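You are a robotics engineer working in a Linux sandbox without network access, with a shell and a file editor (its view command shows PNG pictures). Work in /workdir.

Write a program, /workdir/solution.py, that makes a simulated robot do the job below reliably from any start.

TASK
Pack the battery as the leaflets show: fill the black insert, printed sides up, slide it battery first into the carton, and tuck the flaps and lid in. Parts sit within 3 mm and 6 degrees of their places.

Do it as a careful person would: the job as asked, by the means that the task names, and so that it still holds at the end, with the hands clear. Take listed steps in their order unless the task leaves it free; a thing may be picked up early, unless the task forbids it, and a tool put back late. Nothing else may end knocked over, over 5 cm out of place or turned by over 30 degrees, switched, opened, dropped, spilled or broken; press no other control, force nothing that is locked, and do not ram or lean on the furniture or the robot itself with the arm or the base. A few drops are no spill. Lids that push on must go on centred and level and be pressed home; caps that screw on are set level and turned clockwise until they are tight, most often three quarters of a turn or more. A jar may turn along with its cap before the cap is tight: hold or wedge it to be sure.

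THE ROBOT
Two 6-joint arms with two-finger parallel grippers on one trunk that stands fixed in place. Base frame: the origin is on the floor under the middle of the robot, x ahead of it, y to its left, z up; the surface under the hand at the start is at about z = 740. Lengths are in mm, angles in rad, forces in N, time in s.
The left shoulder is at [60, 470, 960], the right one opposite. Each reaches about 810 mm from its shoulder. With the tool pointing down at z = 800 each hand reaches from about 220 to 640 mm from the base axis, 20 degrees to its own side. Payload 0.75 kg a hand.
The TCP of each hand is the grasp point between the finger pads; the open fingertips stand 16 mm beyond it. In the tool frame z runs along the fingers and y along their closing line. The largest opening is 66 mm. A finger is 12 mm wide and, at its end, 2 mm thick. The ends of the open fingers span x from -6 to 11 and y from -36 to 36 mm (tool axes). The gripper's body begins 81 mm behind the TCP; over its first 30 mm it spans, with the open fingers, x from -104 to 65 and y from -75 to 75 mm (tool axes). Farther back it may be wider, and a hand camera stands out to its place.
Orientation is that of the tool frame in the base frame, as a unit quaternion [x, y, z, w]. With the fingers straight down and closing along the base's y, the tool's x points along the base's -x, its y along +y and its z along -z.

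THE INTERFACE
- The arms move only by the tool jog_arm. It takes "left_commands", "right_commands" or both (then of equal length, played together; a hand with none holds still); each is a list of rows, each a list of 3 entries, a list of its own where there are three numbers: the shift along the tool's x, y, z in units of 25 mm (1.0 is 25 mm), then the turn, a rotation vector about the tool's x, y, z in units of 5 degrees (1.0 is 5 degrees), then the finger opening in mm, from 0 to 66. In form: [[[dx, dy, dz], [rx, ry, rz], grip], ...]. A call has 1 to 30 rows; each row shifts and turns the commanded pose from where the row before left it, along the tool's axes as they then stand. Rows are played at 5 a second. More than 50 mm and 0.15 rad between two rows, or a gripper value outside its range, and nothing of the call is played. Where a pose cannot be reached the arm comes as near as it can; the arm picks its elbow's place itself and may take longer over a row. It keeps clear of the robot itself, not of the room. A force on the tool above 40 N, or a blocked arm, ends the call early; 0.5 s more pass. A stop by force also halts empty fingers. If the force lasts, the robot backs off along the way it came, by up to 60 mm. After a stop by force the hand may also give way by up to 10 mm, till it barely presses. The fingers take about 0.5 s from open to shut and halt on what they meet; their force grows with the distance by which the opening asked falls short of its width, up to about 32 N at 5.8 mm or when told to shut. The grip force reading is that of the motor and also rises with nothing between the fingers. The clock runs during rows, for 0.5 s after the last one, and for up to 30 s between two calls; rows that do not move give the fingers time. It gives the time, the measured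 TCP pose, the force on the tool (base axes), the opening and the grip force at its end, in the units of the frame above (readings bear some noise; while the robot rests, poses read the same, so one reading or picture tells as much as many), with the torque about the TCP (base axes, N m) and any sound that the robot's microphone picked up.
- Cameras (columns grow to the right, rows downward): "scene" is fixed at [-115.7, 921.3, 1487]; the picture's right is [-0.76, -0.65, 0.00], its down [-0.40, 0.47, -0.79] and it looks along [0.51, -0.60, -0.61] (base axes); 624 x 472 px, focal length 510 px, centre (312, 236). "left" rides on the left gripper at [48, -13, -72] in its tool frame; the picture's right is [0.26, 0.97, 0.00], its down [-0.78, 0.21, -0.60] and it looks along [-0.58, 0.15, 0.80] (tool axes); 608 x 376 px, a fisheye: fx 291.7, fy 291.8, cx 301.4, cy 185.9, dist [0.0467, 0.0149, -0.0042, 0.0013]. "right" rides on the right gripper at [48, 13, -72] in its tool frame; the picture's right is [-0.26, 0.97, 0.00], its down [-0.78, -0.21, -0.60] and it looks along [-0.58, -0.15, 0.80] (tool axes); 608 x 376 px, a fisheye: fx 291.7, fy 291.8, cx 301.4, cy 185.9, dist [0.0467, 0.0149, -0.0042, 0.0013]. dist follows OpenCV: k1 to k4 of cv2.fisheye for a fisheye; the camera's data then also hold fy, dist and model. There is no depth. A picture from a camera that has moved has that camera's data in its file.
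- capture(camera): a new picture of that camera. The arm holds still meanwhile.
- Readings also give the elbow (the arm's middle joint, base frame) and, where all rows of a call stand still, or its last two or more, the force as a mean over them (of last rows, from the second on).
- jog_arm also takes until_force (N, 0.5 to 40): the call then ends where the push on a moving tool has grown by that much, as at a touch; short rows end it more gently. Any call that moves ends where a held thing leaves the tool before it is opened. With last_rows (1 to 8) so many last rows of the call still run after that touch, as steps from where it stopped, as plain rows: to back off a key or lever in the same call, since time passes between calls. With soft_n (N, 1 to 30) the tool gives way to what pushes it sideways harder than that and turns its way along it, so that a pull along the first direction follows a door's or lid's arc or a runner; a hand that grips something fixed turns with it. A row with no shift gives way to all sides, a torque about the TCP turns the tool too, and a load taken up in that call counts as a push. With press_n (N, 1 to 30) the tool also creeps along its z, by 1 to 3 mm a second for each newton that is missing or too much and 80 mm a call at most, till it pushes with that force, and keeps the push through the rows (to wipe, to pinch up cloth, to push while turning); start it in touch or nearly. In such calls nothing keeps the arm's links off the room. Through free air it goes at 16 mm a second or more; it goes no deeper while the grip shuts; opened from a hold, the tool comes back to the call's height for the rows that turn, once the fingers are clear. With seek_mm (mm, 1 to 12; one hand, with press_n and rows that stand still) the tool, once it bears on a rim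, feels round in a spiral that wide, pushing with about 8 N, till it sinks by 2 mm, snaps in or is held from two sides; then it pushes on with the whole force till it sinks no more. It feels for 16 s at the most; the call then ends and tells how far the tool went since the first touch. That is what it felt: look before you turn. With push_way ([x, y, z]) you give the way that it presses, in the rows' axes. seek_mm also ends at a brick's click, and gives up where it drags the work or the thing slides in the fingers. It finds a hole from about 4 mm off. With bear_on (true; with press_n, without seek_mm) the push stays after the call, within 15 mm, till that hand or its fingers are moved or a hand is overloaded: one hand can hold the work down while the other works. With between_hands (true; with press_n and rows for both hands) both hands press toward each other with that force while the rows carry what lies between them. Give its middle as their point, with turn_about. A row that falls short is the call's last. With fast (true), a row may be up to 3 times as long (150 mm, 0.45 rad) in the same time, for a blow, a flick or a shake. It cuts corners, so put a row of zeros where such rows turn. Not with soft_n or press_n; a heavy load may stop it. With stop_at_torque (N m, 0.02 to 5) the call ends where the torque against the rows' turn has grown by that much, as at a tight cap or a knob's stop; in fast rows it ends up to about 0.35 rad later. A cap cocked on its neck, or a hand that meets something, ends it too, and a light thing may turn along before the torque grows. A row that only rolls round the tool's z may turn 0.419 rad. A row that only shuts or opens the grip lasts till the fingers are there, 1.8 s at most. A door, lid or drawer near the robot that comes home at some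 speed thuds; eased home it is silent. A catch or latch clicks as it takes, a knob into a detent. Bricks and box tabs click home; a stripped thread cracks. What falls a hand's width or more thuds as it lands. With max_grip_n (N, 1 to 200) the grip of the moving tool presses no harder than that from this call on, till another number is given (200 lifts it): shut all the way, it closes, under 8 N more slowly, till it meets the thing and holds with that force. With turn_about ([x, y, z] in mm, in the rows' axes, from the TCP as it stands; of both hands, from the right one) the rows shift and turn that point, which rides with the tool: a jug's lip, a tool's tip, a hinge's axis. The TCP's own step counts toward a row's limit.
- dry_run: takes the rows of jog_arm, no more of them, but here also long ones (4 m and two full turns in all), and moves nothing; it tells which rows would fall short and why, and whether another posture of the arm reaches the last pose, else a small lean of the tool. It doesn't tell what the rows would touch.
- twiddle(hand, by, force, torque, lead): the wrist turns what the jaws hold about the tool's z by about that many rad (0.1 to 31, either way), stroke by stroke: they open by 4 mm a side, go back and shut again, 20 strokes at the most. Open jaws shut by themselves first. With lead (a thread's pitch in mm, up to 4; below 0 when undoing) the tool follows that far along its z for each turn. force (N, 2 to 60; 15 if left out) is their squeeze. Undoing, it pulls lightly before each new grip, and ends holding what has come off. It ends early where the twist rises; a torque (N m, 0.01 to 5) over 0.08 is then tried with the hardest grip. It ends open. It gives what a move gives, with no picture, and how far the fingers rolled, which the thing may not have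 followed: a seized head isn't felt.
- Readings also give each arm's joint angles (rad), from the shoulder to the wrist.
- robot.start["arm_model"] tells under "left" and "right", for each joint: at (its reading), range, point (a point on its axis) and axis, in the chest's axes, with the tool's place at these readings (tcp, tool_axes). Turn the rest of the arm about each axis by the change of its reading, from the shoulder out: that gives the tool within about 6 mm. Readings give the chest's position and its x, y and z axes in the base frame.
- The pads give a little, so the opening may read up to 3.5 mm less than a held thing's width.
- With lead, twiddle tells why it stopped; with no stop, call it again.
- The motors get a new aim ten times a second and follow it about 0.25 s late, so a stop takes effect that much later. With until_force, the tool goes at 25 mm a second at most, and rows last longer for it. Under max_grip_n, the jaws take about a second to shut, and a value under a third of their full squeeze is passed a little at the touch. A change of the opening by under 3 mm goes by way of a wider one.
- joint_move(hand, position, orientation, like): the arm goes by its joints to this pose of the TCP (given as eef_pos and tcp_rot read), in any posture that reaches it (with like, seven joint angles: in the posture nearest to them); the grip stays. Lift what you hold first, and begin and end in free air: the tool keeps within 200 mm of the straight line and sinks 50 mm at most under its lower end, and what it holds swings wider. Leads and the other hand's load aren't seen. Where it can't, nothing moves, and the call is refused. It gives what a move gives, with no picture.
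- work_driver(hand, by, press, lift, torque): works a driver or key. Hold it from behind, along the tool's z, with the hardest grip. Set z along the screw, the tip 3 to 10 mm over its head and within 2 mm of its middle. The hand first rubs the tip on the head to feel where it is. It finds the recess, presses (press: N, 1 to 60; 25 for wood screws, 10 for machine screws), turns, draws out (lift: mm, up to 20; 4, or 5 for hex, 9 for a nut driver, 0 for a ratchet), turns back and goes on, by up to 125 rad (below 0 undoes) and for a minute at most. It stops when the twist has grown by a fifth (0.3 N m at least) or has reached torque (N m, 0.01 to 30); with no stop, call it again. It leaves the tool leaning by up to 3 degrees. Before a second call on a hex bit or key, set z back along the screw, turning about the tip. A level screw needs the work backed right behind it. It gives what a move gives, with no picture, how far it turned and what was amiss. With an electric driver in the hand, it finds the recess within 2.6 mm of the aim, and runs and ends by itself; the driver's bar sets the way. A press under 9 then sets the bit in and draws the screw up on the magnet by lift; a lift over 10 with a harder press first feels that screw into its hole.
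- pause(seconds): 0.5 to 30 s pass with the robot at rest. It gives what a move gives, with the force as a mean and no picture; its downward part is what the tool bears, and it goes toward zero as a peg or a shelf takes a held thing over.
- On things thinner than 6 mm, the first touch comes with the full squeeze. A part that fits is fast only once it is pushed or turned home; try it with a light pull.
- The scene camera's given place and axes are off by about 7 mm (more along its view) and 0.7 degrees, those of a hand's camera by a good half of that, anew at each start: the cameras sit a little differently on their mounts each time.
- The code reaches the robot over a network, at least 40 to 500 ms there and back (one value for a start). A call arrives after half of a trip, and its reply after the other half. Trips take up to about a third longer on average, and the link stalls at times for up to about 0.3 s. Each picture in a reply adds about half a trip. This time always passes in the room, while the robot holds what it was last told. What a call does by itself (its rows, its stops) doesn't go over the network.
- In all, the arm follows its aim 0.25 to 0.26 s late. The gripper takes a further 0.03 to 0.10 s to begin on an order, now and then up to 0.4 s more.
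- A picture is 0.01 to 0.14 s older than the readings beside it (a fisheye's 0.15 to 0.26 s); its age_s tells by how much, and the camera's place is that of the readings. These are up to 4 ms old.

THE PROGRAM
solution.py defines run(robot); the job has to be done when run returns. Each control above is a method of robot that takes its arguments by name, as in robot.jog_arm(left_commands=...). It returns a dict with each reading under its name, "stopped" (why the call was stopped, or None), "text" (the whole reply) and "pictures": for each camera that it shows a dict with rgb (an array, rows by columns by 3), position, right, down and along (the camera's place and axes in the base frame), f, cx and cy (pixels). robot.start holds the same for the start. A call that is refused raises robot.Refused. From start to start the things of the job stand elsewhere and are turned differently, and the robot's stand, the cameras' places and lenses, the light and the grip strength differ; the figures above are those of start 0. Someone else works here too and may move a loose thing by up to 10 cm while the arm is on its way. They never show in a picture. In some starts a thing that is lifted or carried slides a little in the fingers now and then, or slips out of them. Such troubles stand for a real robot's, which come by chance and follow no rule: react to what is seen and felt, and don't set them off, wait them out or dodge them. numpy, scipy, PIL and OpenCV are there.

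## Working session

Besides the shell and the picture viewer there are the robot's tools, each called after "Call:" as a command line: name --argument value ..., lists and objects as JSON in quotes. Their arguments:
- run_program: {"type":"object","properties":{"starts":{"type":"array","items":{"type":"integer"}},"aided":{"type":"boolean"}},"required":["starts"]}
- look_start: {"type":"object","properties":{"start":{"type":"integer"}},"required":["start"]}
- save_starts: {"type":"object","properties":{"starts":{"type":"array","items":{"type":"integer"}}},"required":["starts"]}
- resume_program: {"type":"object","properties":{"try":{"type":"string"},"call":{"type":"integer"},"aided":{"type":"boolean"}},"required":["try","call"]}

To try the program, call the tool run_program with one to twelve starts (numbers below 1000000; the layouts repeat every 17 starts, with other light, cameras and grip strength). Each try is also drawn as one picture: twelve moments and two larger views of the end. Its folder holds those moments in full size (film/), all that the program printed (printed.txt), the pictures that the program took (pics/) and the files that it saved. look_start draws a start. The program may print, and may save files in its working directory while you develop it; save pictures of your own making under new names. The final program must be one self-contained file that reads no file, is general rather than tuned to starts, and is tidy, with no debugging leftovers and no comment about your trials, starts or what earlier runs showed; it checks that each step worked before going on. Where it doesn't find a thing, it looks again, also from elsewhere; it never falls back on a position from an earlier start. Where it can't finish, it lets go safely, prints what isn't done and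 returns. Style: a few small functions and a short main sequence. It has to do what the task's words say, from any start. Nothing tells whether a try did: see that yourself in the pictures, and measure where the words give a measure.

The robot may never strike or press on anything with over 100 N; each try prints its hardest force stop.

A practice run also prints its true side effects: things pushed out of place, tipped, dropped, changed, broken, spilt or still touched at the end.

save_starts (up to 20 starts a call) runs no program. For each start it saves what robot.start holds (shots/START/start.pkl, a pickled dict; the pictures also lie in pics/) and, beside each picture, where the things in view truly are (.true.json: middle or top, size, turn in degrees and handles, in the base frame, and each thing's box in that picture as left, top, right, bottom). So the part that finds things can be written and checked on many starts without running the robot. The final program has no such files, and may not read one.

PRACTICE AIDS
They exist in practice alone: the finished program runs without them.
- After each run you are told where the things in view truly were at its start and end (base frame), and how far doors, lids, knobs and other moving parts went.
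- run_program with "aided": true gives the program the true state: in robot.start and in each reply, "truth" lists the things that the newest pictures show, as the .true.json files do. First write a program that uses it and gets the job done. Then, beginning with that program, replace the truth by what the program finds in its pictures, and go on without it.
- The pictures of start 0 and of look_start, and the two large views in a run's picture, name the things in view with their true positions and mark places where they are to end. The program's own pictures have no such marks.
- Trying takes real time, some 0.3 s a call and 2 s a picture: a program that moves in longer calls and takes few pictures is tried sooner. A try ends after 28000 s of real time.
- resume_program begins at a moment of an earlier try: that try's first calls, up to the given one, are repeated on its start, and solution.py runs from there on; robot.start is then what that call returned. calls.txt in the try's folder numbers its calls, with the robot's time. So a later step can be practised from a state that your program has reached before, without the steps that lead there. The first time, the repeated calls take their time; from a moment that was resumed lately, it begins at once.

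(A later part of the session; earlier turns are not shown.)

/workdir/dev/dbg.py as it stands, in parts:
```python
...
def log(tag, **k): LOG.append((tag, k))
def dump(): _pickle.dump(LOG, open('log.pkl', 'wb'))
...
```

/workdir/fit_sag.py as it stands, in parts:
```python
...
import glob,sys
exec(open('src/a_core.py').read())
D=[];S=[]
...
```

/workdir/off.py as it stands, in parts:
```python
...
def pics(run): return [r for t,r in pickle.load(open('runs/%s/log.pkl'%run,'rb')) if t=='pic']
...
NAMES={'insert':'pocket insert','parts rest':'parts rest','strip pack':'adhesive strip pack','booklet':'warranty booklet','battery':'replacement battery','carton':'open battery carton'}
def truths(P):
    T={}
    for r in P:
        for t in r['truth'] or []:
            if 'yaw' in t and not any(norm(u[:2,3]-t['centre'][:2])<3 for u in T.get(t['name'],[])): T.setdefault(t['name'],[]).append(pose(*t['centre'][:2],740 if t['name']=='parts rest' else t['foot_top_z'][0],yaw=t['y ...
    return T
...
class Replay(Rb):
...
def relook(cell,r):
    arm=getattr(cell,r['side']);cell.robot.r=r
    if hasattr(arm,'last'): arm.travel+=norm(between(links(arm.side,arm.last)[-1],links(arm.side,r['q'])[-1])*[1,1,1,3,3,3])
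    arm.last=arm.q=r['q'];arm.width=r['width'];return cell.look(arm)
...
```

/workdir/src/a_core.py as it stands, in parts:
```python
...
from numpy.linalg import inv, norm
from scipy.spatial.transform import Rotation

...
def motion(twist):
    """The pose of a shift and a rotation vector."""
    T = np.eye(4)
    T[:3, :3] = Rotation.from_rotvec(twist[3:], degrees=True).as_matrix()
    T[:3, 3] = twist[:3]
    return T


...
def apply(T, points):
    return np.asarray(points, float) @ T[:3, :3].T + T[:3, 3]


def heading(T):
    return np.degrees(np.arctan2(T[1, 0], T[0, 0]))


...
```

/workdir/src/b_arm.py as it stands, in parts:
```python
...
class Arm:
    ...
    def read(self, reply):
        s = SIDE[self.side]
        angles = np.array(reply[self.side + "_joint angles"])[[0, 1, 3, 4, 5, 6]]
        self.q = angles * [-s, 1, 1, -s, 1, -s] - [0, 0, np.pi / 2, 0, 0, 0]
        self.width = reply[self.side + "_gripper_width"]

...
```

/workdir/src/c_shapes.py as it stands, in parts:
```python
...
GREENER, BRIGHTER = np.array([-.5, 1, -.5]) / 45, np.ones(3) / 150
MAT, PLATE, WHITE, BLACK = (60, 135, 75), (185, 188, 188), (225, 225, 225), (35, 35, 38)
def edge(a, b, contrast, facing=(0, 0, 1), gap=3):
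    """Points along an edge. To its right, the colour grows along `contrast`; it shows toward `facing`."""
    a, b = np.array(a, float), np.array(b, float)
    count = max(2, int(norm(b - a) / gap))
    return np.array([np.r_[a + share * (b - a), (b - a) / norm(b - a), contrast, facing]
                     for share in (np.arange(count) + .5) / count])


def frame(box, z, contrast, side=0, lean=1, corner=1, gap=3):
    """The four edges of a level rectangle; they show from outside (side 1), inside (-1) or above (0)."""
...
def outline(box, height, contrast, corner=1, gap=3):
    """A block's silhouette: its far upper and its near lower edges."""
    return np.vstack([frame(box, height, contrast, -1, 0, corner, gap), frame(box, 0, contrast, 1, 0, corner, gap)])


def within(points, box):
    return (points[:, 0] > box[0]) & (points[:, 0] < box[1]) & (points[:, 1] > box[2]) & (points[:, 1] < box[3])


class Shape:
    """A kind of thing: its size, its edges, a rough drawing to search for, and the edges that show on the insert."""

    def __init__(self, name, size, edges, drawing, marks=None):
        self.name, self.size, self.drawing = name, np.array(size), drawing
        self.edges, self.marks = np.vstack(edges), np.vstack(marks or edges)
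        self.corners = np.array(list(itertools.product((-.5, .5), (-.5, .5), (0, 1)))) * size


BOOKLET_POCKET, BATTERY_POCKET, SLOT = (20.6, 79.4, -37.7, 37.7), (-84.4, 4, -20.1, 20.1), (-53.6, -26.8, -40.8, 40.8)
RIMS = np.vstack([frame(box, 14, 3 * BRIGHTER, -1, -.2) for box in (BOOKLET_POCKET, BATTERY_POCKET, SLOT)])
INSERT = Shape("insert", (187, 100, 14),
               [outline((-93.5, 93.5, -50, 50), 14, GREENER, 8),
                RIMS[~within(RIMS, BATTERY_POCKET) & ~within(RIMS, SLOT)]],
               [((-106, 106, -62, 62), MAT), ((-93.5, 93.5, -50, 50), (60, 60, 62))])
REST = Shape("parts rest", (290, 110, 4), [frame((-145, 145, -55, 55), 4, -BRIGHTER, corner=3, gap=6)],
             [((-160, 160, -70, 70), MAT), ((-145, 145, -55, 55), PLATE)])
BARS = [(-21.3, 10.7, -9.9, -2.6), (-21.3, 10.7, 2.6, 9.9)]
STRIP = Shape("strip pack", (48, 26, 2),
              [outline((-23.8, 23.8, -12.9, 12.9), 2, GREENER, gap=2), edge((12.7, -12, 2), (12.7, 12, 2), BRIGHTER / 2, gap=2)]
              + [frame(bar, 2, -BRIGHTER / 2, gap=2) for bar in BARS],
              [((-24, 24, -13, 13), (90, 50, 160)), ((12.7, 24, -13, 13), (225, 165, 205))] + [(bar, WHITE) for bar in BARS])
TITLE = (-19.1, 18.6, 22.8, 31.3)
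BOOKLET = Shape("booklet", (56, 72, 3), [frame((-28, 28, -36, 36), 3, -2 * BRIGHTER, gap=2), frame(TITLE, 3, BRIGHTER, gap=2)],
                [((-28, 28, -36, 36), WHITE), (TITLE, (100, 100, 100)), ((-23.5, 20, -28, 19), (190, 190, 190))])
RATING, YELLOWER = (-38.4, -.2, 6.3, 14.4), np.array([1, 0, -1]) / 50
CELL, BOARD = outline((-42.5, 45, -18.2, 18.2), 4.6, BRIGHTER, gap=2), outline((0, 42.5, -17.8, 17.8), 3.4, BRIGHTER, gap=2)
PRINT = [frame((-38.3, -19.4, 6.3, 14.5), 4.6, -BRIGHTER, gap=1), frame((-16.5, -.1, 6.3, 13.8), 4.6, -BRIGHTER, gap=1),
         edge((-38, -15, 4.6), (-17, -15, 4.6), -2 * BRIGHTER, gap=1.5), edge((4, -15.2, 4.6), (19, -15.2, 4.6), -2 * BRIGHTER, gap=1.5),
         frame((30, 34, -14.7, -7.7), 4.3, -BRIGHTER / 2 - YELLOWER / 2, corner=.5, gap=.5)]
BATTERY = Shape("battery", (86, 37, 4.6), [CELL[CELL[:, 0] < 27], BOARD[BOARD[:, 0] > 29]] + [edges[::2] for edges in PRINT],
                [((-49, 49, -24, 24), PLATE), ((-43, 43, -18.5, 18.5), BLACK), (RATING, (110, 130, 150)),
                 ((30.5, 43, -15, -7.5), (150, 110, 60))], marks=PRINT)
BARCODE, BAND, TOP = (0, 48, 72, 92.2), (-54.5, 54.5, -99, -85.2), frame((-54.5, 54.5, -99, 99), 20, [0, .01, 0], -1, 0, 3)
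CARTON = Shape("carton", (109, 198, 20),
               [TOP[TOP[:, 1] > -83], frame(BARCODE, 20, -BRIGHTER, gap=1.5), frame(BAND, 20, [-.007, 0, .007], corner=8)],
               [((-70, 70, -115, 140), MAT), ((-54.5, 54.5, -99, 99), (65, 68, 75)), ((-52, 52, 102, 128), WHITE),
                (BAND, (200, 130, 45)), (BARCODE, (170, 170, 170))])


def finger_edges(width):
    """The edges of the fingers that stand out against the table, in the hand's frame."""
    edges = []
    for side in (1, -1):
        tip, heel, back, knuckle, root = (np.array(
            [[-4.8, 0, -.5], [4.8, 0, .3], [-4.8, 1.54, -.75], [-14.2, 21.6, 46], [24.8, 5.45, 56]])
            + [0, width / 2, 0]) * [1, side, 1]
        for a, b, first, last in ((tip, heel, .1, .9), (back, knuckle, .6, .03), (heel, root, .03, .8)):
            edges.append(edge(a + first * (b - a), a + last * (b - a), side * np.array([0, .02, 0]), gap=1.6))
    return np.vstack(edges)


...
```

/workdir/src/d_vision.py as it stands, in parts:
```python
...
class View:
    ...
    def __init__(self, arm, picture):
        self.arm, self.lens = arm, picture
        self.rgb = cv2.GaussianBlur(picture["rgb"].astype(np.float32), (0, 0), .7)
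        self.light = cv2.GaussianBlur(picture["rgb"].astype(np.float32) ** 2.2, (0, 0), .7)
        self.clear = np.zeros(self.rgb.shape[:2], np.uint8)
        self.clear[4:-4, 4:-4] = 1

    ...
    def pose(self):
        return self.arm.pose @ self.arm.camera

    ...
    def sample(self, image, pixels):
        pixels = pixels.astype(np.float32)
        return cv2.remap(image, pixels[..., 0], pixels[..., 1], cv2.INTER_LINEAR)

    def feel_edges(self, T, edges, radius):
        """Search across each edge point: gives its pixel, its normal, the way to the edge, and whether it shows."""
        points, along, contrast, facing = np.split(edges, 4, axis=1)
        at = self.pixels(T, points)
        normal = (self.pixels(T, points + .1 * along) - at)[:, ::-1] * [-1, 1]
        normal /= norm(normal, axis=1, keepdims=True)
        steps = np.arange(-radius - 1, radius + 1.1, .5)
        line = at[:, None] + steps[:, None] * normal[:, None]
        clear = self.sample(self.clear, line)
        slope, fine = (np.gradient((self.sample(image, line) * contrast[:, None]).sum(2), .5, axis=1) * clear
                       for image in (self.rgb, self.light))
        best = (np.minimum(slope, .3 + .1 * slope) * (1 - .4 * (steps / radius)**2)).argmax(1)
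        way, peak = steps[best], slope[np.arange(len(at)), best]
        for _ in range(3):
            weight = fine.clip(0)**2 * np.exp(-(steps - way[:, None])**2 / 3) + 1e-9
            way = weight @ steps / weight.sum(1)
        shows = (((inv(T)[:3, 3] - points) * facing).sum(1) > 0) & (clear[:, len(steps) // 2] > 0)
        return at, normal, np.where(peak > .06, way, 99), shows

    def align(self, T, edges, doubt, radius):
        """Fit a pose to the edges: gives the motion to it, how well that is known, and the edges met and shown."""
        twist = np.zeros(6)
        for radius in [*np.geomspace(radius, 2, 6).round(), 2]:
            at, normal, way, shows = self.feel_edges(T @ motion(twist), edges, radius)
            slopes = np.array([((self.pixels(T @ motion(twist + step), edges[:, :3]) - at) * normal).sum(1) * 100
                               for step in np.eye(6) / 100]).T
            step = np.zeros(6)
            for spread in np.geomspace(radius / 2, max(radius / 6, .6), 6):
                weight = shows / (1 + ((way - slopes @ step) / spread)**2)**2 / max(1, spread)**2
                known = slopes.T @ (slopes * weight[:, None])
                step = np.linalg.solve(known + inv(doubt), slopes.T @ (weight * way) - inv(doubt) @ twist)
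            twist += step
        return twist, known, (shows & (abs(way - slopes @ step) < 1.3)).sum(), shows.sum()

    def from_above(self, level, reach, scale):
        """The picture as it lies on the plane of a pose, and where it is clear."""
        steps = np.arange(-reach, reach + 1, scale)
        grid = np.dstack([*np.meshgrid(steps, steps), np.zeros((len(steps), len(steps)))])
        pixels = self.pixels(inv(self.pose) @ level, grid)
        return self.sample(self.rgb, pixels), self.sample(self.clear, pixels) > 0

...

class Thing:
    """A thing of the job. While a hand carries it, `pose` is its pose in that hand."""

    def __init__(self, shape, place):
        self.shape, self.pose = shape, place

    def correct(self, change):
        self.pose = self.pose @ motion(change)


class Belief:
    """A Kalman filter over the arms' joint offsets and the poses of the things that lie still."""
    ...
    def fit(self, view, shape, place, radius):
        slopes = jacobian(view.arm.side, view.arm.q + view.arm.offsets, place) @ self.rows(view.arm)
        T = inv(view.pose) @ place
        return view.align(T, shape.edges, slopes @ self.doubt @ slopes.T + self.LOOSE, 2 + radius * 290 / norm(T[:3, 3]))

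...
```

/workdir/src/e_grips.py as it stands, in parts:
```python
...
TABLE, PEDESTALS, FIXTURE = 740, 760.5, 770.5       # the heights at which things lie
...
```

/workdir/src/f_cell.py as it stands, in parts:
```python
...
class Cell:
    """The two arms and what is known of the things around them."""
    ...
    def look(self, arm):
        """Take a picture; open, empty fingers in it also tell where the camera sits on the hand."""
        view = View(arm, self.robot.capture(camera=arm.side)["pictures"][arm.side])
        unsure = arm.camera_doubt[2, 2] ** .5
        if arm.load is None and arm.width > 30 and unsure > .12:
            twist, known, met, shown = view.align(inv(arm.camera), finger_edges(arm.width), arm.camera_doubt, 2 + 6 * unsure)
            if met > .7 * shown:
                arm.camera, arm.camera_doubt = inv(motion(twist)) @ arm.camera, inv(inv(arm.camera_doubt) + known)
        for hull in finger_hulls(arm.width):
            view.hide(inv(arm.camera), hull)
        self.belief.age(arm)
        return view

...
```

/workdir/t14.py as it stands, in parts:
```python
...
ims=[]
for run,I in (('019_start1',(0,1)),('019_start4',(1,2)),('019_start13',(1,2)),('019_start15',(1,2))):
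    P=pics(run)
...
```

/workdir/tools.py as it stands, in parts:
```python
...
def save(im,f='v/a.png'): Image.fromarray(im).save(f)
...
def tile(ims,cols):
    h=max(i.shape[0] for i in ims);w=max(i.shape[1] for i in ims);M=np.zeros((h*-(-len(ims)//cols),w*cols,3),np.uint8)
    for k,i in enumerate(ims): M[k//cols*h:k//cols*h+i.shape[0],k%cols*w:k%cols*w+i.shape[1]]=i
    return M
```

```bash
cd /workdir; python3 - <<'E'
p='src/d_vision.py';s=open(p).read()
a=s.index("    def from_above(");b=s.index("class Thing:")
s=s[:a]+'''    def share(self, shape, place):
        """How much of a thing's top would be in clear view."""
        top = np.array([(x, y, 1) for x in np.linspace(-.5, .5, 7) for y in np.linspace(-.5, .5, 7)]) * shape.size
        return self.sample(self.clear, self.pixels(inv(self.pose) @ place, top[None])).mean()

    def candidates(self, shape, around, reach, count=4):
        """The poses within reach of a place at which the picture, seen from above, is most like the shape's drawing."""
        scale = max(shape.size) / 32
        half = int(max(np.hypot(box[1], box[3]) for box, _ in shape.drawing) / scale) + 2
        span, yaws = int(reach / scale), np.arange(0, 360, 6)
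        pixels = self.pixels(inv(self.pose) @ pose(*around[:3, 3] + [0, 0, shape.size[2]]), grid(half + span, scale))
        image, clear = tones(self.sample(self.rgb, pixels)), self.sample(self.clear, pixels)[..., None]
        scores = np.array([likeness(image, clear, shape, apply(pose(yaw=-yaw), grid(half, scale))) for yaw in yaws])
        found = []
        while scores.max() > .5 and len(found) < count:
            turn, row, column = np.unravel_index(scores.argmax(), scores.shape)
            found.append(pose(*around[:3, 3] + grid(span, scale)[row, column], yaw=yaws[turn]))
            SC.append(scores.max())
            scores[abs((yaws - yaws[turn] + 180) % 360 - 180) < 120, max(row - 8, 0):row + 9, max(column - 8, 0):column + 9] = 0
        return found


SC = []
def grid(half, scale):
    steps = np.arange(-half, half + 1) * scale
    return np.dstack([*np.meshgrid(steps, steps), np.zeros((len(steps), len(steps)))])


def tones(rgb):
    """Brightness and two hues, of which a shadow changes only the first."""
    return np.log(np.add(rgb, 15) / 115) @ np.array([[1 / 3, -1.5, 1], [1 / 3, 3, 0], [1 / 3, -1.5, -1]])


def likeness(image, clear, shape, points):
    """The correlation of a shape's drawing with an image at each place, over the image's clear parts."""
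    def total(a, b):
        return fftconvolve(a.astype(np.float32), b[::-1, ::-1].astype(np.float32), "valid", axes=(0, 1))

    def spread(squares, sums):
        return (squares - sums**2 / count).sum(2).clip(0) + .03 * count[..., 0]

    paint, inside = np.zeros(points.shape), np.zeros((*points.shape[:2], 1))
    for box, colour in shape.drawing:
        paint[within(points, box)], inside[within(points, box)] = tones(colour), 1
    image, count = image * clear, total(clear, inside).clip(0) + 1
    seen, drawn = total(image, inside), total(clear, paint)
    shared = (total(image, paint) - seen * drawn / count).sum(2) * np.sqrt(count[..., 0] / inside.sum())
    return shared / np.sqrt(spread(total(image**2, inside), seen) * spread(total(clear, paint**2), drawn))


'''+s[b:]
open(p,'w').write(s)
p='src/c_shapes.py';s=open(p).read()
s=s.replace("    return (points[:, 0] > box[0]) & (points[:, 0] < box[1]) & (points[:, 1] > box[2]) & (points[:, 1] < box[3])","    return ((points[..., :2] > box[::2]) & (points[..., :2] < box[1::2])).all(-1)")
open(p,'w').write(s)
p='src/a_core.py';s=open(p).read()
s=s.replace("from scipy.spatial","from scipy.signal import fftconvolve\nfrom scipy.spatial")
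open(p,'w').write(s)
E
cat > t15.py <<'E'
# detection statistics over logged survey pictures
from off import *
import sys,time
from multiprocessing import Pool
ALL=((CARTON,FIXTURE),(INSERT,TABLE),(REST,TABLE),(STRIP,PEDESTALS),(BOOKLET,PEDESTALS),(BATTERY,PEDESTALS))
ALL=[a for a in ALL if sys.argv[1]=='all' or a[0].name in sys.argv[1].split(',')]
def job(run):
    P=pics(run);TR=truths(P);out=[];c=Cell(Replay())
    for i,r in enumerate(P):
        if r['hand'][2,3]<900 or i>7: continue
        v=relook(c,r);c.belief=Belief([c.left,c.right])
        for shape,z in ALL:
            tr=TR.get(NAMES[shape.name],[]);reach=130+.6*shape.size.max()
            vis=max([v.share(shape,t)*(abs(t-c.left.pose)[:2,3].max()<reach-25) for t in tr]+[0]);res=[];SC.clear()
            for place,sc in zip(v.candidates(shape,pose(*c.left.pose[:2,3],z),reach),SC):
                tw,k,met,sh=c.belief.fit(v,shape,place,max(shape.size)/14);T=place@motion(tw)
                m=180 if shape is REST else 360
                good=any(norm((T-t)[:2,3])<35 and abs((heading(T)-heading(t)+m/2)%m-m/2)<15 for t in tr)
                res.append((good,met,sh,v.share(shape,T),sc))
            out.append((run,i,shape.name,vis,res))
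    return out
if __name__=='__main__':
    runs=sorted(f[5:] for f in glob.glob('runs/019*'))+sys.argv[2:]
    R=sum(Pool(2).map(job,runs),[]);pickle.dump(R,open('v/det.pkl','wb'))
    for sh,_ in ALL:
        name=sh.name;S=[r for r in R if r[2]==name]
        def best(r): return max([(x[1]/max(x[2],1),x[4]) for x in r[4] if x[0]]+[(0,0)])
        print(name,'TRUE vis>.65:',' '.join('%s:%d=%.2f c%.2f'%(r[0][9:],r[1],*best(r)) for r in S if r[3]>.65 and (best(r)[0]<.85 or best(r)[1]<.65)),'| n',sum(r[3]>.65 for r in S))
        F=sorted([(x[1]/max(x[2],1),x[4],x[3],r[0][9:],r[1]) for r in S for x in r[4] if not x[0] and x[3]>.65],reverse=True)[:6]
        print('   FALSE',' '.join('%.2f c%.2f v%.2f(%s:%d)'%f for f in F))
E
time OMP_NUM_THREADS=1 python3 t15.py all
```

```text
carton TRUE vis>.65: 1:0=0.00 c0.00 1:1=0.00 c0.00 11:2=0.00 c0.00 3:0=0.99 c0.59 3:1=0.99 c0.60 3:2=0.66 c0.53 3:3=0.99 c0.61 4:0=0.93 c0.55 | n 15
   FALSE 0.77 c0.57 v0.76(3:3) 0.63 c0.56 v1.00(3:7) 0.62 c0.53 v0.90(15:0) 0.60 c0.55 v0.96(13:7) 0.60 c0.53 v1.00(0:0) 0.58 c0.60 v0.86(11:7)
insert TRUE vis>.65: 0:1=0.79 c0.82 0:3=0.98 c0.59 0:4=0.98 c0.58 0:5=0.97 c0.58 0:6=1.00 c0.58 1:3=0.90 c0.60 1:4=0.92 c0.65 1:5=0.92 c0.64 1:6=0.94 c0.59 1:7=0.92 c0.61 11:7=0.98 c0.57 13:1=0.90 c0.57 13:3=0.00 c0.00 13:4=0.00 c0.00 2:2=0.82 c0.64 2:6=0.84 c0.67 3:4=0.63 c0.69 3:5=0.85 c0.61 3:6=0.74 c0.65 3:7=0.57 c0.62 4:0=0.85 c0.53 4:1=0.00 c0.00 4:2=0.00 c0.00 4:4=0.82 c0.63 | n 30
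   FALSE 0.92 c0.54 v0.71(3:5) 0.85 c0.54 v0.71(3:5) 0.80 c0.54 v1.00(2:6) 0.79 c0.54 v1.00(2:3) 0.79 c0.54 v1.00(2:6) 0.77 c0.50 v0.76(13:6)
parts rest TRUE vis>.65: 1:4=1.00 c0.65 1:6=1.00 c0.60 1:7=1.00 c0.63 13:2=1.00 c0.64 3:6=1.00 c0.58 4:2=0.95 c0.54 4:6=1.00 c0.63 | n 25
   FALSE 0.92 c0.54 v0.71(0:2) 0.92 c0.54 v0.71(0:2) 0.81 c0.52 v0.71(0:3) 0.81 c0.52 v0.71(0:3) 0.81 c0.51 v0.71(0:4) 0.81 c0.51 v0.71(0:4)
strip pack TRUE vis>.65: 15:2=1.00 c0.65 15:3=1.00 c0.63 15:4=1.00 c0.64 15:5=1.00 c0.64 15:6=1.00 c0.64 3:6=1.00 c0.54 4:4=1.00 c0.62 | n 30
   FALSE 0.84 c0.71 v1.00(2:5) 0.82 c0.75 v1.00(2:5) 0.80 c0.76 v1.00(2:3) 0.80 c0.65 v0.86(13:1) 0.79 c0.77 v1.00(0:5) 0.79 c0.77 v1.00(2:6)
booklet TRUE vis>.65: 0:2=0.00 c0.00 0:3=0.00 c0.00 0:4=0.00 c0.00 0:5=0.00 c0.00 0:6=0.00 c0.00 1:4=0.00 c0.00 1:5=0.00 c0.00 1:6=0.00 c0.00 1:7=0.00 c0.00 11:6=0.00 c0.00 11:7=0.00 c0.00 13:3=0.00 c0.00 13:5=0.00 c0.00 15:2=0.00 c0.00 15:3=0.00 c0.00 15:4=0.00 c0.00 15:5=0.00 c0.00 15:6=0.00 c0.00 2:3=0.00 c0.00 2:4=0.00 c0.00 2:5=0.00 c0.00 2:6=0.00 c0.00 3:6=0.00 c0.00 4:2=0.00 c0.00 4:5=0.00 c0.00 | n 25
   FALSE 
battery TRUE vis>.65: 0:0=0.99 c0.58 0:3=1.00 c0.58 0:4=0.99 c0.57 0:5=0.99 c0.58 0:6=0.97 c0.54 13:5=0.00 c0.00 13:6=0.95 c0.54 2:6=0.98 c0.63 3:6=0.99 c0.50 | n 25
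   FALSE 0.77 c0.54 v1.00(11:7) 0.76 c0.53 v1.00(2:5) 0.75 c0.57 v1.00(1:3) 0.74 c0.59 v1.00(3:5) 0.74 c0.61 v1.00(13:2) 0.73 c0.52 v1.00(2:6)
real	1m29.678s
user	2m52.923s
sys	0m1.321s
```

```bash
cd /workdir; cat > t16.py <<'E'
from off import *
ims=[]
for run,i in (('019_start0',3),('019_start13',3),('019_start4',2),('019_start1',0)):
    P=pics(run);c=Cell(Replay());v=relook(c,P[i])
    px=v.pixels(inv(v.pose)@pose(*c.left.pose[:2,3],754),grid(150,2));rgb=v.sample(v.rgb,px);t=tones(rgb)*v.sample(v.clear,px)[...,None]
    ims+=[rgb.astype(np.uint8)]+[np.repeat((128+80*t[...,k:k+1]).clip(0,255).astype(np.uint8),3,2) for k in range(3)]
    print(run,np.percentile(t[...,1],[5,30,50,70,95]))
save(tile(ims,4));print(tones(MAT),tones((60,60,62)))
E
python3 t16.py
```

```text
019_start0 [0.   0.   0.   0.17 1.6 ]
019_start13 [-0.02  0.    0.    0.05  1.5 ]
019_start4 [0.   0.   0.   0.25 1.5 ]
019_start1 [-0.08  0.    0.    0.24  1.49]
[-0.14  1.81 -0.18] [-0.42 -0.04 -0.03]
```

View /workdir/v/a.png

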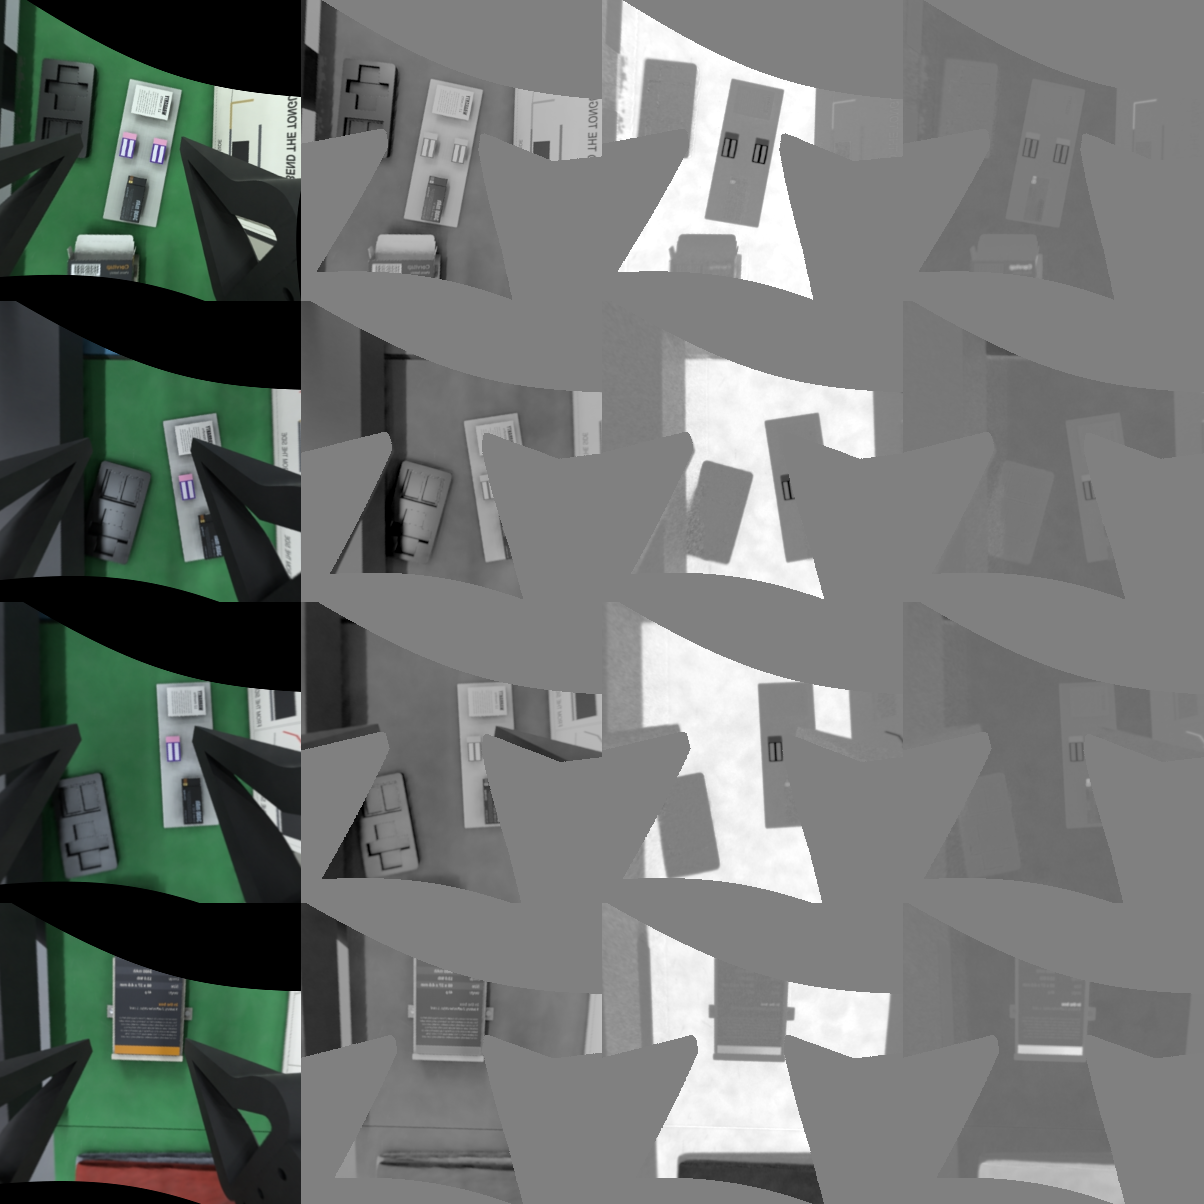

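```bash
cd /workdir; python3 - <<'E'
p='src/d_vision.py';s=open(p).read()
s=s.replace("+ .03 * count[..., 0]","+ .002 * count[..., 0]").replace("scores.max() > .5 and","scores.max() > .4 and").replace("reach, count=4)","reach, count=6)")
open(p,'w').write(s)
p='src/c_shapes.py';s=open(p).read()
s=s.replace("[((-106, 106, -62, 62), MAT), ((-93.5, 93.5, -50, 50), (60, 60, 62))]","[((-118, 118, -74, 74), MAT), ((-96, 96, -53, 53), (60, 60, 62))]")
s=s.replace("[((-160, 160, -70, 70), MAT)","[((-175, 175, -85, 85), MAT)")
open(p,'w').write(s)
E
cat >> t15.py <<'E'
    for r in R:
        if r[2]=='insert' and r[3]>.55:
            print('%s:%d v%.1f'%(r[0][9:],r[1],r[3]),' '.join('%s%d/%d c%.2f'%('*' if x[0] else '',x[1],x[2],x[4]) for x in r[4][:3] if x[4]>.6 or x[0]),end=' | ')
E
time OMP_NUM_THREADS=1 python3 t15.py all
```

```text
carton TRUE vis>.65: 1:0=0.94 c0.51 1:1=0.96 c0.51 11:2=0.96 c0.50 3:0=0.99 c0.61 3:1=0.99 c0.62 3:2=0.65 c0.56 3:3=0.99 c0.64 4:0=0.93 c0.58 | n 15
   FALSE 0.77 c0.60 v0.76(3:3) 0.68 c0.40 v0.67(3:2) 0.63 c0.58 v1.00(3:7) 0.63 c0.52 v0.82(3:2) 0.62 c0.56 v0.90(15:0) 0.62 c0.41 v0.80(3:7)
insert TRUE vis>.65: 0:1=0.79 c0.88 1:3=0.82 c0.76 13:3=0.69 c0.55 13:4=0.00 c0.00 2:2=0.81 c0.68 2:6=0.84 c0.74 3:4=0.56 c0.74 3:5=0.84 c0.64 3:6=0.74 c0.71 3:7=0.48 c0.62 4:0=0.82 c0.64 4:1=0.77 c0.60 4:2=0.91 c0.64 4:4=0.82 c0.73 | n 30
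   FALSE 0.92 c0.65 v0.71(3:5) 0.91 c0.66 v0.78(1:3) 0.85 c0.66 v0.78(1:3) 0.85 c0.65 v0.71(3:5) 0.80 c0.64 v1.00(2:6) 0.80 c0.54 v0.86(1:4)
parts rest TRUE vis>.65: 4:2=0.95 c0.64 | n 25
   FALSE 0.92 c0.60 v0.71(0:2) 0.92 c0.60 v0.71(0:2) 0.86 c0.57 v0.76(4:5) 0.86 c0.57 v0.76(4:5) 0.81 c0.59 v0.71(0:3) 0.81 c0.59 v0.71(0:3)
strip pack TRUE vis>.65: 3:6=1.00 c0.58 | n 30
   FALSE 0.84 c0.75 v1.00(2:5) 0.83 c0.46 v0.71(1:3) 0.82 c0.80 v1.00(2:5) 0.81 c0.51 v0.69(2:2) 0.80 c0.81 v1.00(2:3) 0.80 c0.70 v0.86(13:1)
booklet TRUE vis>.65: 13:3=1.00 c0.61 | n 25
   FALSE 0.72 c0.45 v0.71(2:3) 0.71 c0.41 v0.65(3:7) 0.71 c0.45 v1.00(4:0) 0.70 c0.44 v0.67(2:5) 0.69 c0.43 v0.71(2:6) 0.69 c0.43 v1.00(3:6)
battery TRUE vis>.65: 0:4=0.99 c0.65 0:6=0.97 c0.62 13:5=0.95 c0.56 13:6=0.95 c0.63 3:6=0.99 c0.56 | n 25
   FALSE 0.83 c0.51 v0.71(0:0) 0.78 c0.59 v1.00(11:7) 0.78 c0.53 v1.00(0:3) 0.78 c0.51 v1.00(0:4) 0.78 c0.52 v1.00(0:5) 0.76 c0.59 v1.00(2:5)
0:1 v1.0 *189/240 c0.88 152/220 c0.88 | 0:3 v0.8 *195/198 c0.74 142/206 c0.74 134/220 c0.64 | 0:4 v0.8 *219/223 c0.74 144/206 c0.74 157/220 c0.65 | 0:5 v0.8 *217/223 c0.74 146/206 c0.74 160/220 c0.65 | 0:6 v0.8 *221/222 c0.74 144/206 c0.74 165/220 c0.66 | 1:2 v0.8 139/185 c0.82 *191/195 c0.82 | 1:3 v0.8 132/225 c0.76 *181/221 c0.76 137/161 c0.66 | 1:4 v1.0 136/198 c0.80 *181/197 c0.80 128/171 c0.61 | 1:5 v0.9 137/195 c0.79 *178/194 c0.79 125/171 c0.61 | 1:6 v0.8 135/183 c0.73 *165/176 c0.73 | 1:7 v0.9 120/171 c0.74 *158/171 c0.74 119/166 c0.61 | 11:5 v0.6 *180/180 c0.67 132/174 c0.67 | 11:6 v0.6 *130/153 c0.66 104/155 c0.66 | 11:7 v0.9 *229/234 c0.75 150/222 c0.75 121/188 c0.60 | 13:1 v0.9 134/212 c0.67 *178/197 c0.67 | 13:2 v0.6 113/177 c0.62 102/174 c0.62 | 13:3 v1.0 *181/264 c0.55 | 13:4 v0.8  | 15:1 v0.8 *196/196 c0.80 132/184 c0.80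 | 15:2 v0.9 *211/211 c0.78 146/208 c0.78 | 2:1 v0.6 *136/142 c0.65 102/148 c0.65 | 2:2 v0.7 *153/190 c0.68 129/181 c0.68 110/157 c0.65 | 2:3 v0.8 *163/188 c0.74 131/192 c0.74 154/194 c0.64 | 2:4 v0.8 *160/188 c0.74 132/192 c0.74 149/206 c0.64 | 2:5 v0.7 *159/186 c0.73 139/190 c0.73 142/214 c0.64 | 2:6 v0.8 *158/188 c0.74 133/192 c0.74 156/194 c0.64 | 3:4 v1.0 129/240 c0.74 *134/240 c0.74 | 3:5 v0.8 118/139 c0.65 130/141 c0.65 145/191 c0.64 | 3:6 v1.0 139/244 c0.71 *180/244 c0.71 | 3:7 v0.7 83/186 c0.62 *88/182 c0.62 | 4:0 v0.7 79/175 c0.64 *148/180 c0.64 | 4:1 v1.0 108/222 c0.60 *171/221 c0.60 | 4:2 v0.9 135/219 c0.64 *200/219 c0.64 | 4:4 v1.0 110/240 c0.73 *203/249 c0.73 | 4:7 v0.6 *98/172 c0.59 | 
real	1m42.100s
user	3m15.117s
sys	0m1.206s
```

```bash
cd /workdir; python3 - <<'E'
p='src/d_vision.py';s=open(p).read()
s=s.replace("for image in (self.rgb, self.light))","for image in (self.even, self.light))")
s=s.replace("        self.light = cv2","        self.even = 130 * np.log(self.rgb + 30)\n        self.light = cv2")
open(p,'w').write(s)
E
time OMP_NUM_THREADS=1 python3 t15.py all
```

```text
carton TRUE vis>.65: 1:0=0.94 c0.51 1:1=0.90 c0.51 11:2=0.96 c0.50 3:0=0.99 c0.61 3:1=0.99 c0.62 3:2=0.65 c0.56 3:3=0.99 c0.64 | n 15
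   FALSE 0.77 c0.60 v0.76(3:3) 0.69 c0.40 v0.71(3:2) 0.64 c0.52 v0.82(3:2) 0.64 c0.58 v1.00(3:7) 0.62 c0.41 v0.80(3:7) 0.62 c0.44 v0.69(11:7)
insert TRUE vis>.65: 0:1=0.78 c0.88 11:7=0.82 c0.75 13:3=0.75 c0.55 13:4=0.00 c0.00 2:2=0.84 c0.68 2:3=0.79 c0.74 3:4=0.58 c0.74 3:5=0.79 c0.64 3:6=0.75 c0.71 3:7=0.68 c0.62 4:1=0.80 c0.60 | n 29
   FALSE 0.92 c0.65 v0.71(3:5) 0.92 c0.65 v0.80(2:2) 0.91 c0.66 v0.78(1:3) 0.84 c0.65 v0.71(3:5) 0.82 c0.66 v0.78(1:3) 0.80 c0.65 v0.78(2:2)
parts rest TRUE vis>.65:  | n 25
   FALSE 0.91 c0.60 v0.71(0:2) 0.91 c0.60 v0.71(0:2) 0.89 c0.47 v0.80(11:3) 0.89 c0.47 v0.80(11:3) 0.87 c0.57 v0.71(4:5) 0.87 c0.57 v0.71(4:5)
strip pack TRUE vis>.65: 3:6=1.00 c0.58 | n 30
   FALSE 0.94 c0.63 v0.65(11:4) 0.91 c0.65 v0.67(11:6) 0.84 c0.76 v1.00(2:5) 0.84 c0.81 v1.00(2:3) 0.83 c0.46 v0.69(1:3) 0.82 c0.76 v1.00(1:7)
booklet TRUE vis>.65: 13:3=1.00 c0.62 | n 25
   FALSE 0.77 c0.41 v0.65(3:7) 0.73 c0.45 v0.71(2:3) 0.73 c0.44 v1.00(4:0) 0.72 c0.46 v0.92(13:4) 0.71 c0.43 v0.71(2:6) 0.70 c0.44 v0.67(2:5)
battery TRUE vis>.65: 0:4=0.99 c0.65 0:6=0.97 c0.62 13:5=0.96 c0.56 13:6=0.96 c0.63 3:6=0.99 c0.56 | n 26
   FALSE 0.84 c0.51 v0.71(0:0) 0.82 c0.59 v1.00(11:7) 0.81 c0.53 v1.00(0:3) 0.79 c0.52 v1.00(0:5) 0.79 c0.51 v1.00(0:4) 0.77 c0.59 v1.00(2:5)
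0:1 v1.0 *187/240 c0.88 154/220 c0.88 | 0:3 v0.8 *217/223 c0.74 143/206 c0.74 151/220 c0.64 | 0:4 v0.8 *217/223 c0.74 145/206 c0.74 157/220 c0.65 | 0:5 v0.8 *216/223 c0.74 145/206 c0.74 156/220 c0.65 | 0:6 v0.8 *217/222 c0.74 144/206 c0.74 161/220 c0.66 | 1:2 v0.8 139/185 c0.82 *191/195 c0.82 | 1:3 v0.8 137/224 c0.76 *199/221 c0.76 132/161 c0.66 | 1:4 v1.0 141/197 c0.80 *196/196 c0.80 127/171 c0.61 | 1:5 v0.9 144/195 c0.79 *194/194 c0.79 128/171 c0.61 | 1:6 v0.8 130/182 c0.73 *170/176 c0.73 | 1:7 v0.9 121/170 c0.74 *164/170 c0.74 121/165 c0.61 | 11:5 v0.6 *180/180 c0.67 133/174 c0.67 | 11:6 v0.6 *128/153 c0.66 104/155 c0.66 | 11:7 v0.9 *191/234 c0.75 147/223 c0.75 120/188 c0.60 | 13:1 v0.9 137/212 c0.67 *179/197 c0.67 | 13:2 v0.6 117/185 c0.62 128/213 c0.62 116/163 c0.60 | 13:3 v1.0 *199/264 c0.55 | 13:4 v0.8  | 15:1 v0.8 *196/196 c0.80 132/184 c0.80 | 15:2 v0.9 *211/211 c0.78 145/208 c0.78 | 2:1 v0.6 *141/143 c0.65 108/148 c0.65 | 2:2 v0.7 *160/190 c0.68 124/183 c0.68 111/138 c0.65 | 2:3 v0.8 *148/188 c0.74 117/192 c0.74 153/214 c0.64 | 2:4 v0.8 *160/187 c0.74 123/192 c0.74 163/232 c0.64 | 2:5 v0.7 *161/186 c0.73 117/190 c0.73 145/232 c0.64 | 2:6 v0.8 *163/188 c0.74 124/192 c0.74 154/206 c0.64 | 3:4 v1.0 153/240 c0.74 *139/240 c0.74 | 3:5 v0.8 119/141 c0.65 131/142 c0.65 131/191 c0.64 | 3:6 v1.0 161/244 c0.71 *184/244 c0.71 | 3:7 v0.7 129/186 c0.62 *112/165 c0.62 | 4:0 v0.6 106/177 c0.61 *167/181 c0.61 | 4:1 v0.9 *177/221 c0.60 | 4:2 v0.9 157/244 c0.65 *234/243 c0.65 | 4:4 v1.0 137/240 c0.73 *221/249 c0.73 | 4:7 v0.6 *145/175 c0.59 | 
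real	1m38.399s
user	3m7.299s
sys	0m1.332s
```

```bash
cd /workdir; python3 - <<'E'
p='src/d_vision.py';s=open(p).read()
s=s.replace("for image in (self.even, self.light))","for image in (self.rgb, self.light))")
s=s.replace("        self.even = 130 * np.log(self.rgb + 30)\n","")
s=s.replace('''gives the motion to it, how well that is known, and the edges met and shown."""''','''gives the motion to it and how well that is known."""''')
s=s.replace('''        return twist, known, (shows & (abs(way - slopes @ step) < 1.3)).sum(), shows.sum()
''','''        return twist, known

    def agreement(self, T, edges, least=1):
        """The share of the edge points in view that the picture bears out, of so many points at the least."""
        *_, way, shows = self.feel_edges(T, edges, 2)
        return (shows & (abs(way) < 1.3)).sum() / max(shows.sum(), least)
''')
open(p,'w').write(s)
p='src/c_shapes.py';s=open(p).read()
a=s.index("class Shape:");b=s.index("def finger_edges")
s=s[:a]+'''class Shape:
    """A kind of thing: its size, its outline, the marks on its top, and a rough drawing to search for."""

    def __init__(self, name, size, border, marks, drawing):
        self.name, self.size, self.drawing = name, np.array(size), drawing
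        self.marks, self.edges = np.vstack(marks or border), np.vstack(border + marks)
        self.corners = np.array(list(itertools.product((-.5, .5), (-.5, .5), (0, 1)))) * size


BOOKLET_POCKET, BATTERY_POCKET, SLOT = (20.6, 79.4, -37.7, 37.7), (-84.4, 4, -20.1, 20.1), (-53.6, -26.8, -40.8, 40.8)
RIMS = np.vstack([frame(box, 14, 3 * BRIGHTER, -1, -.2) for box in (BOOKLET_POCKET, BATTERY_POCKET, SLOT)])
INSERT = Shape("insert", (187, 100, 14), [outline((-93.5, 93.5, -50, 50), 14, GREENER, 8)],
               [RIMS[~within(RIMS, BATTERY_POCKET) & ~within(RIMS, SLOT)]],
               [((-118, 118, -74, 74), MAT), ((-96, 96, -53, 53), (60, 60, 62))])
REST = Shape("parts rest", (290, 110, 4), [frame((-145, 145, -55, 55), 4, -BRIGHTER, corner=3, gap=6)], [],
             [((-175, 175, -85, 85), MAT), ((-145, 145, -55, 55), PLATE)])
BARS = [(-21.3, 10.7, -9.9, -2.6), (-21.3, 10.7, 2.6, 9.9)]
STRIP = Shape("strip pack", (48, 26, 2), [outline((-23.8, 23.8, -12.9, 12.9), 2, GREENER, gap=2)],
              [edge((12.7, -12, 2), (12.7, 12, 2), BRIGHTER / 2, gap=2)] + [frame(bar, 2, -BRIGHTER / 2, gap=2) for bar in BARS],
              [((-24, 24, -13, 13), (90, 50, 160)), ((12.7, 24, -13, 13), (225, 165, 205))] + [(bar, WHITE) for bar in BARS])
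TITLE = (-19.1, 18.6, 22.8, 31.3)
BOOKLET = Shape("booklet", (56, 72, 3), [frame((-28, 28, -36, 36), 3, -2 * BRIGHTER, gap=2)], [frame(TITLE, 3, BRIGHTER, gap=2)],
                [((-28, 28, -36, 36), WHITE), (TITLE, (100, 100, 100)), ((-23.5, 20, -28, 19), (190, 190, 190))])
RATING, YELLOWER = (-38.4, -.2, 6.3, 14.4), np.array([1, 0, -1]) / 50
CELL, BOARD = outline((-42.5, 45, -18.2, 18.2), 4.6, BRIGHTER, gap=2), outline((0, 42.5, -17.8, 17.8), 3.4, BRIGHTER, gap=2)
BATTERY = Shape("battery", (86, 37, 4.6), [CELL[CELL[:, 0] < 27], BOARD[BOARD[:, 0] > 29]],
                [frame((-38.3, -19.4, 6.3, 14.5), 4.6, -BRIGHTER, gap=1.5), frame((-16.5, -.1, 6.3, 13.8), 4.6, -BRIGHTER, gap=1.5),
                 edge((-38, -15, 4.6), (-17, -15, 4.6), -2 * BRIGHTER, gap=2), edge((4, -15.2, 4.6), (19, -15.2, 4.6), -2 * BRIGHTER, gap=2),
                 frame((30, 34, -14.7, -7.7), 4.3, -BRIGHTER / 2 - YELLOWER / 2, corner=.5, gap=.7)],
                [((-49, 49, -24, 24), PLATE), ((-43, 43, -18.5, 18.5), BLACK), (RATING, (110, 130, 150)),
                 ((30.5, 43, -15, -7.5), (150, 110, 60))])
BARCODE, BAND, TOP = (0, 48, 72, 92.2), (-54.5, 54.5, -99, -85.2), frame((-54.5, 54.5, -99, 99), 20, [0, .01, 0], -1, 0, 3)
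CARTON = Shape("carton", (109, 198, 20), [TOP[TOP[:, 1] > -83]],
               [frame(BARCODE, 20, -BRIGHTER, gap=1.5), frame(BAND, 20, [-.007, 0, .007], corner=8)],
               [((-85, 85, -125, 150), MAT), ((-58, 58, -105, 99), (65, 68, 75)), ((-52, 52, 99, 128), WHITE),
                (BAND, (200, 130, 45)), (BARCODE, (170, 170, 170))])


'''+s[b:]
open(p,'w').write(s)
p='src/f_cell.py';s=open(p).read()
s=s.replace('''            twist, known, met, shown = view.align(inv(arm.camera), finger_edges(arm.width), arm.camera_doubt, 2 + 6 * unsure)
            if met > .7 * shown:
''','''            twist, known = view.align(inv(arm.camera), finger_edges(arm.width), arm.camera_doubt, 2 + 6 * unsure)
            if view.agreement(inv(arm.camera) @ motion(twist), finger_edges(arm.width)) > .7:
''')
open(p,'w').write(s)
p='t15.py';s=open(p).read()
s=s.replace("tw,k,met,sh=c.belief","tw,k=c.belief").replace("res.append((good,met,sh,v.share(shape,T),sc))","C=inv(v.pose)@T;res.append((good,v.agreement(C,shape.edges,45),v.agreement(C,shape.marks,20),v.share(shape,T),sc))")
a=s.index("    for sh,_ in ALL:")
s=s[:a]+'''    for sh,_ in ALL:
        name=sh.name;S=[r for r in R if r[2]==name]
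        def best(r): return max([(x[1],x[2],x[4]) for x in r[4] if x[0]]+[(0,0,0)])
        print(name,'TRUE vis>.75:',' '.join('%s:%d=%.2f m%.2f c%.2f'%(r[0][9:],r[1],*best(r)) for r in S if r[3]>.75 and min(best(r)[:2])<.85),'| n',sum(r[3]>.75 for r in S))
        F=sorted([(x[1]+x[2],x[1],x[2],x[4],x[3],r[0][9:],r[1]) for r in S for x in r[4] if not x[0] and x[3]>.75],reverse=True)[:6]
        print('   FALSE',' '.join('%.2f m%.2f c%.2f v%.2f(%s:%d)'%f[1:] for f in F))
'''
open(p,'w').write(s)
E
time OMP_NUM_THREADS=1 python3 t15.py all
```

```text
carton TRUE vis>.75: 3:2=0.65 m0.52 c0.52 | n 14
   FALSE 0.72 m0.62 c0.59 v0.76(3:2) 0.77 m0.41 c0.67 v0.76(3:3) 0.62 m0.50 c0.68 v1.00(3:7) 0.53 m0.55 c0.67 v0.76(3:0) 0.57 m0.38 c0.58 v0.88(11:7) 0.62 m0.29 c0.68 v0.90(15:0)
insert TRUE vis>.75: 0:1=0.79 m1.00 c0.88 1:3=0.78 m1.00 c0.76 1:6=0.91 m0.78 c0.73 13:3=0.69 m0.80 c0.55 13:4=0.00 m0.00 c0.00 2:6=0.85 m0.92 c0.74 3:4=0.58 m1.00 c0.74 3:5=0.83 m0.60 c0.64 3:6=0.73 m0.99 c0.71 4:1=0.78 m0.99 c0.60 4:4=0.80 m1.00 c0.73 | n 26
   FALSE 0.76 m0.71 c0.67 v0.98(15:6) 0.68 m0.79 c0.57 v0.96(11:7) 0.76 m0.67 c0.65 v0.98(15:3) 0.80 m0.62 c0.62 v1.00(2:3) 0.76 m0.65 c0.67 v0.98(15:3) 0.80 m0.58 c0.64 v1.00(2:6)
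parts rest TRUE vis>.75:  | n 22
   FALSE 0.86 m0.86 c0.57 v0.76(4:5) 0.86 m0.86 c0.57 v0.76(4:5) 0.80 m0.80 c0.47 v0.80(11:3) 0.80 m0.80 c0.47 v0.80(11:3) 0.76 m0.76 c0.52 v0.76(2:6) 0.74 m0.74 c0.46 v0.86(15:5)
strip pack TRUE vis>.75:  | n 29
   FALSE 0.82 m1.00 c0.80 v1.00(2:5) 0.85 m0.96 c0.75 v1.00(2:5) 0.79 m1.00 c0.82 v1.00(2:6) 0.79 m1.00 c0.81 v1.00(0:5) 0.79 m1.00 c0.80 v1.00(0:3) 0.79 m1.00 c0.79 v1.00(0:6)
booklet TRUE vis>.75:  | n 23
   FALSE 0.69 m0.88 c0.43 v1.00(3:6) 0.60 m0.85 c0.56 v0.88(2:2) 0.62 m0.82 c0.50 v1.00(11:6) 0.66 m0.78 c0.50 v1.00(13:3) 0.59 m0.85 c0.51 v1.00(11:4) 0.53 m0.90 c0.64 v1.00(2:1)
battery TRUE vis>.75:  | n 23
   FALSE 0.74 m0.46 c0.59 v1.00(11:7) 0.75 m0.45 c0.52 v1.00(0:5) 0.75 m0.44 c0.53 v1.00(0:3) 0.74 m0.43 c0.51 v1.00(0:4) 0.69 m0.43 c0.50 v1.00(13:6) 0.68 m0.41 c0.46 v1.00(13:5)
real	1m45.789s
user	3m20.340s
sys	0m1.192s
```

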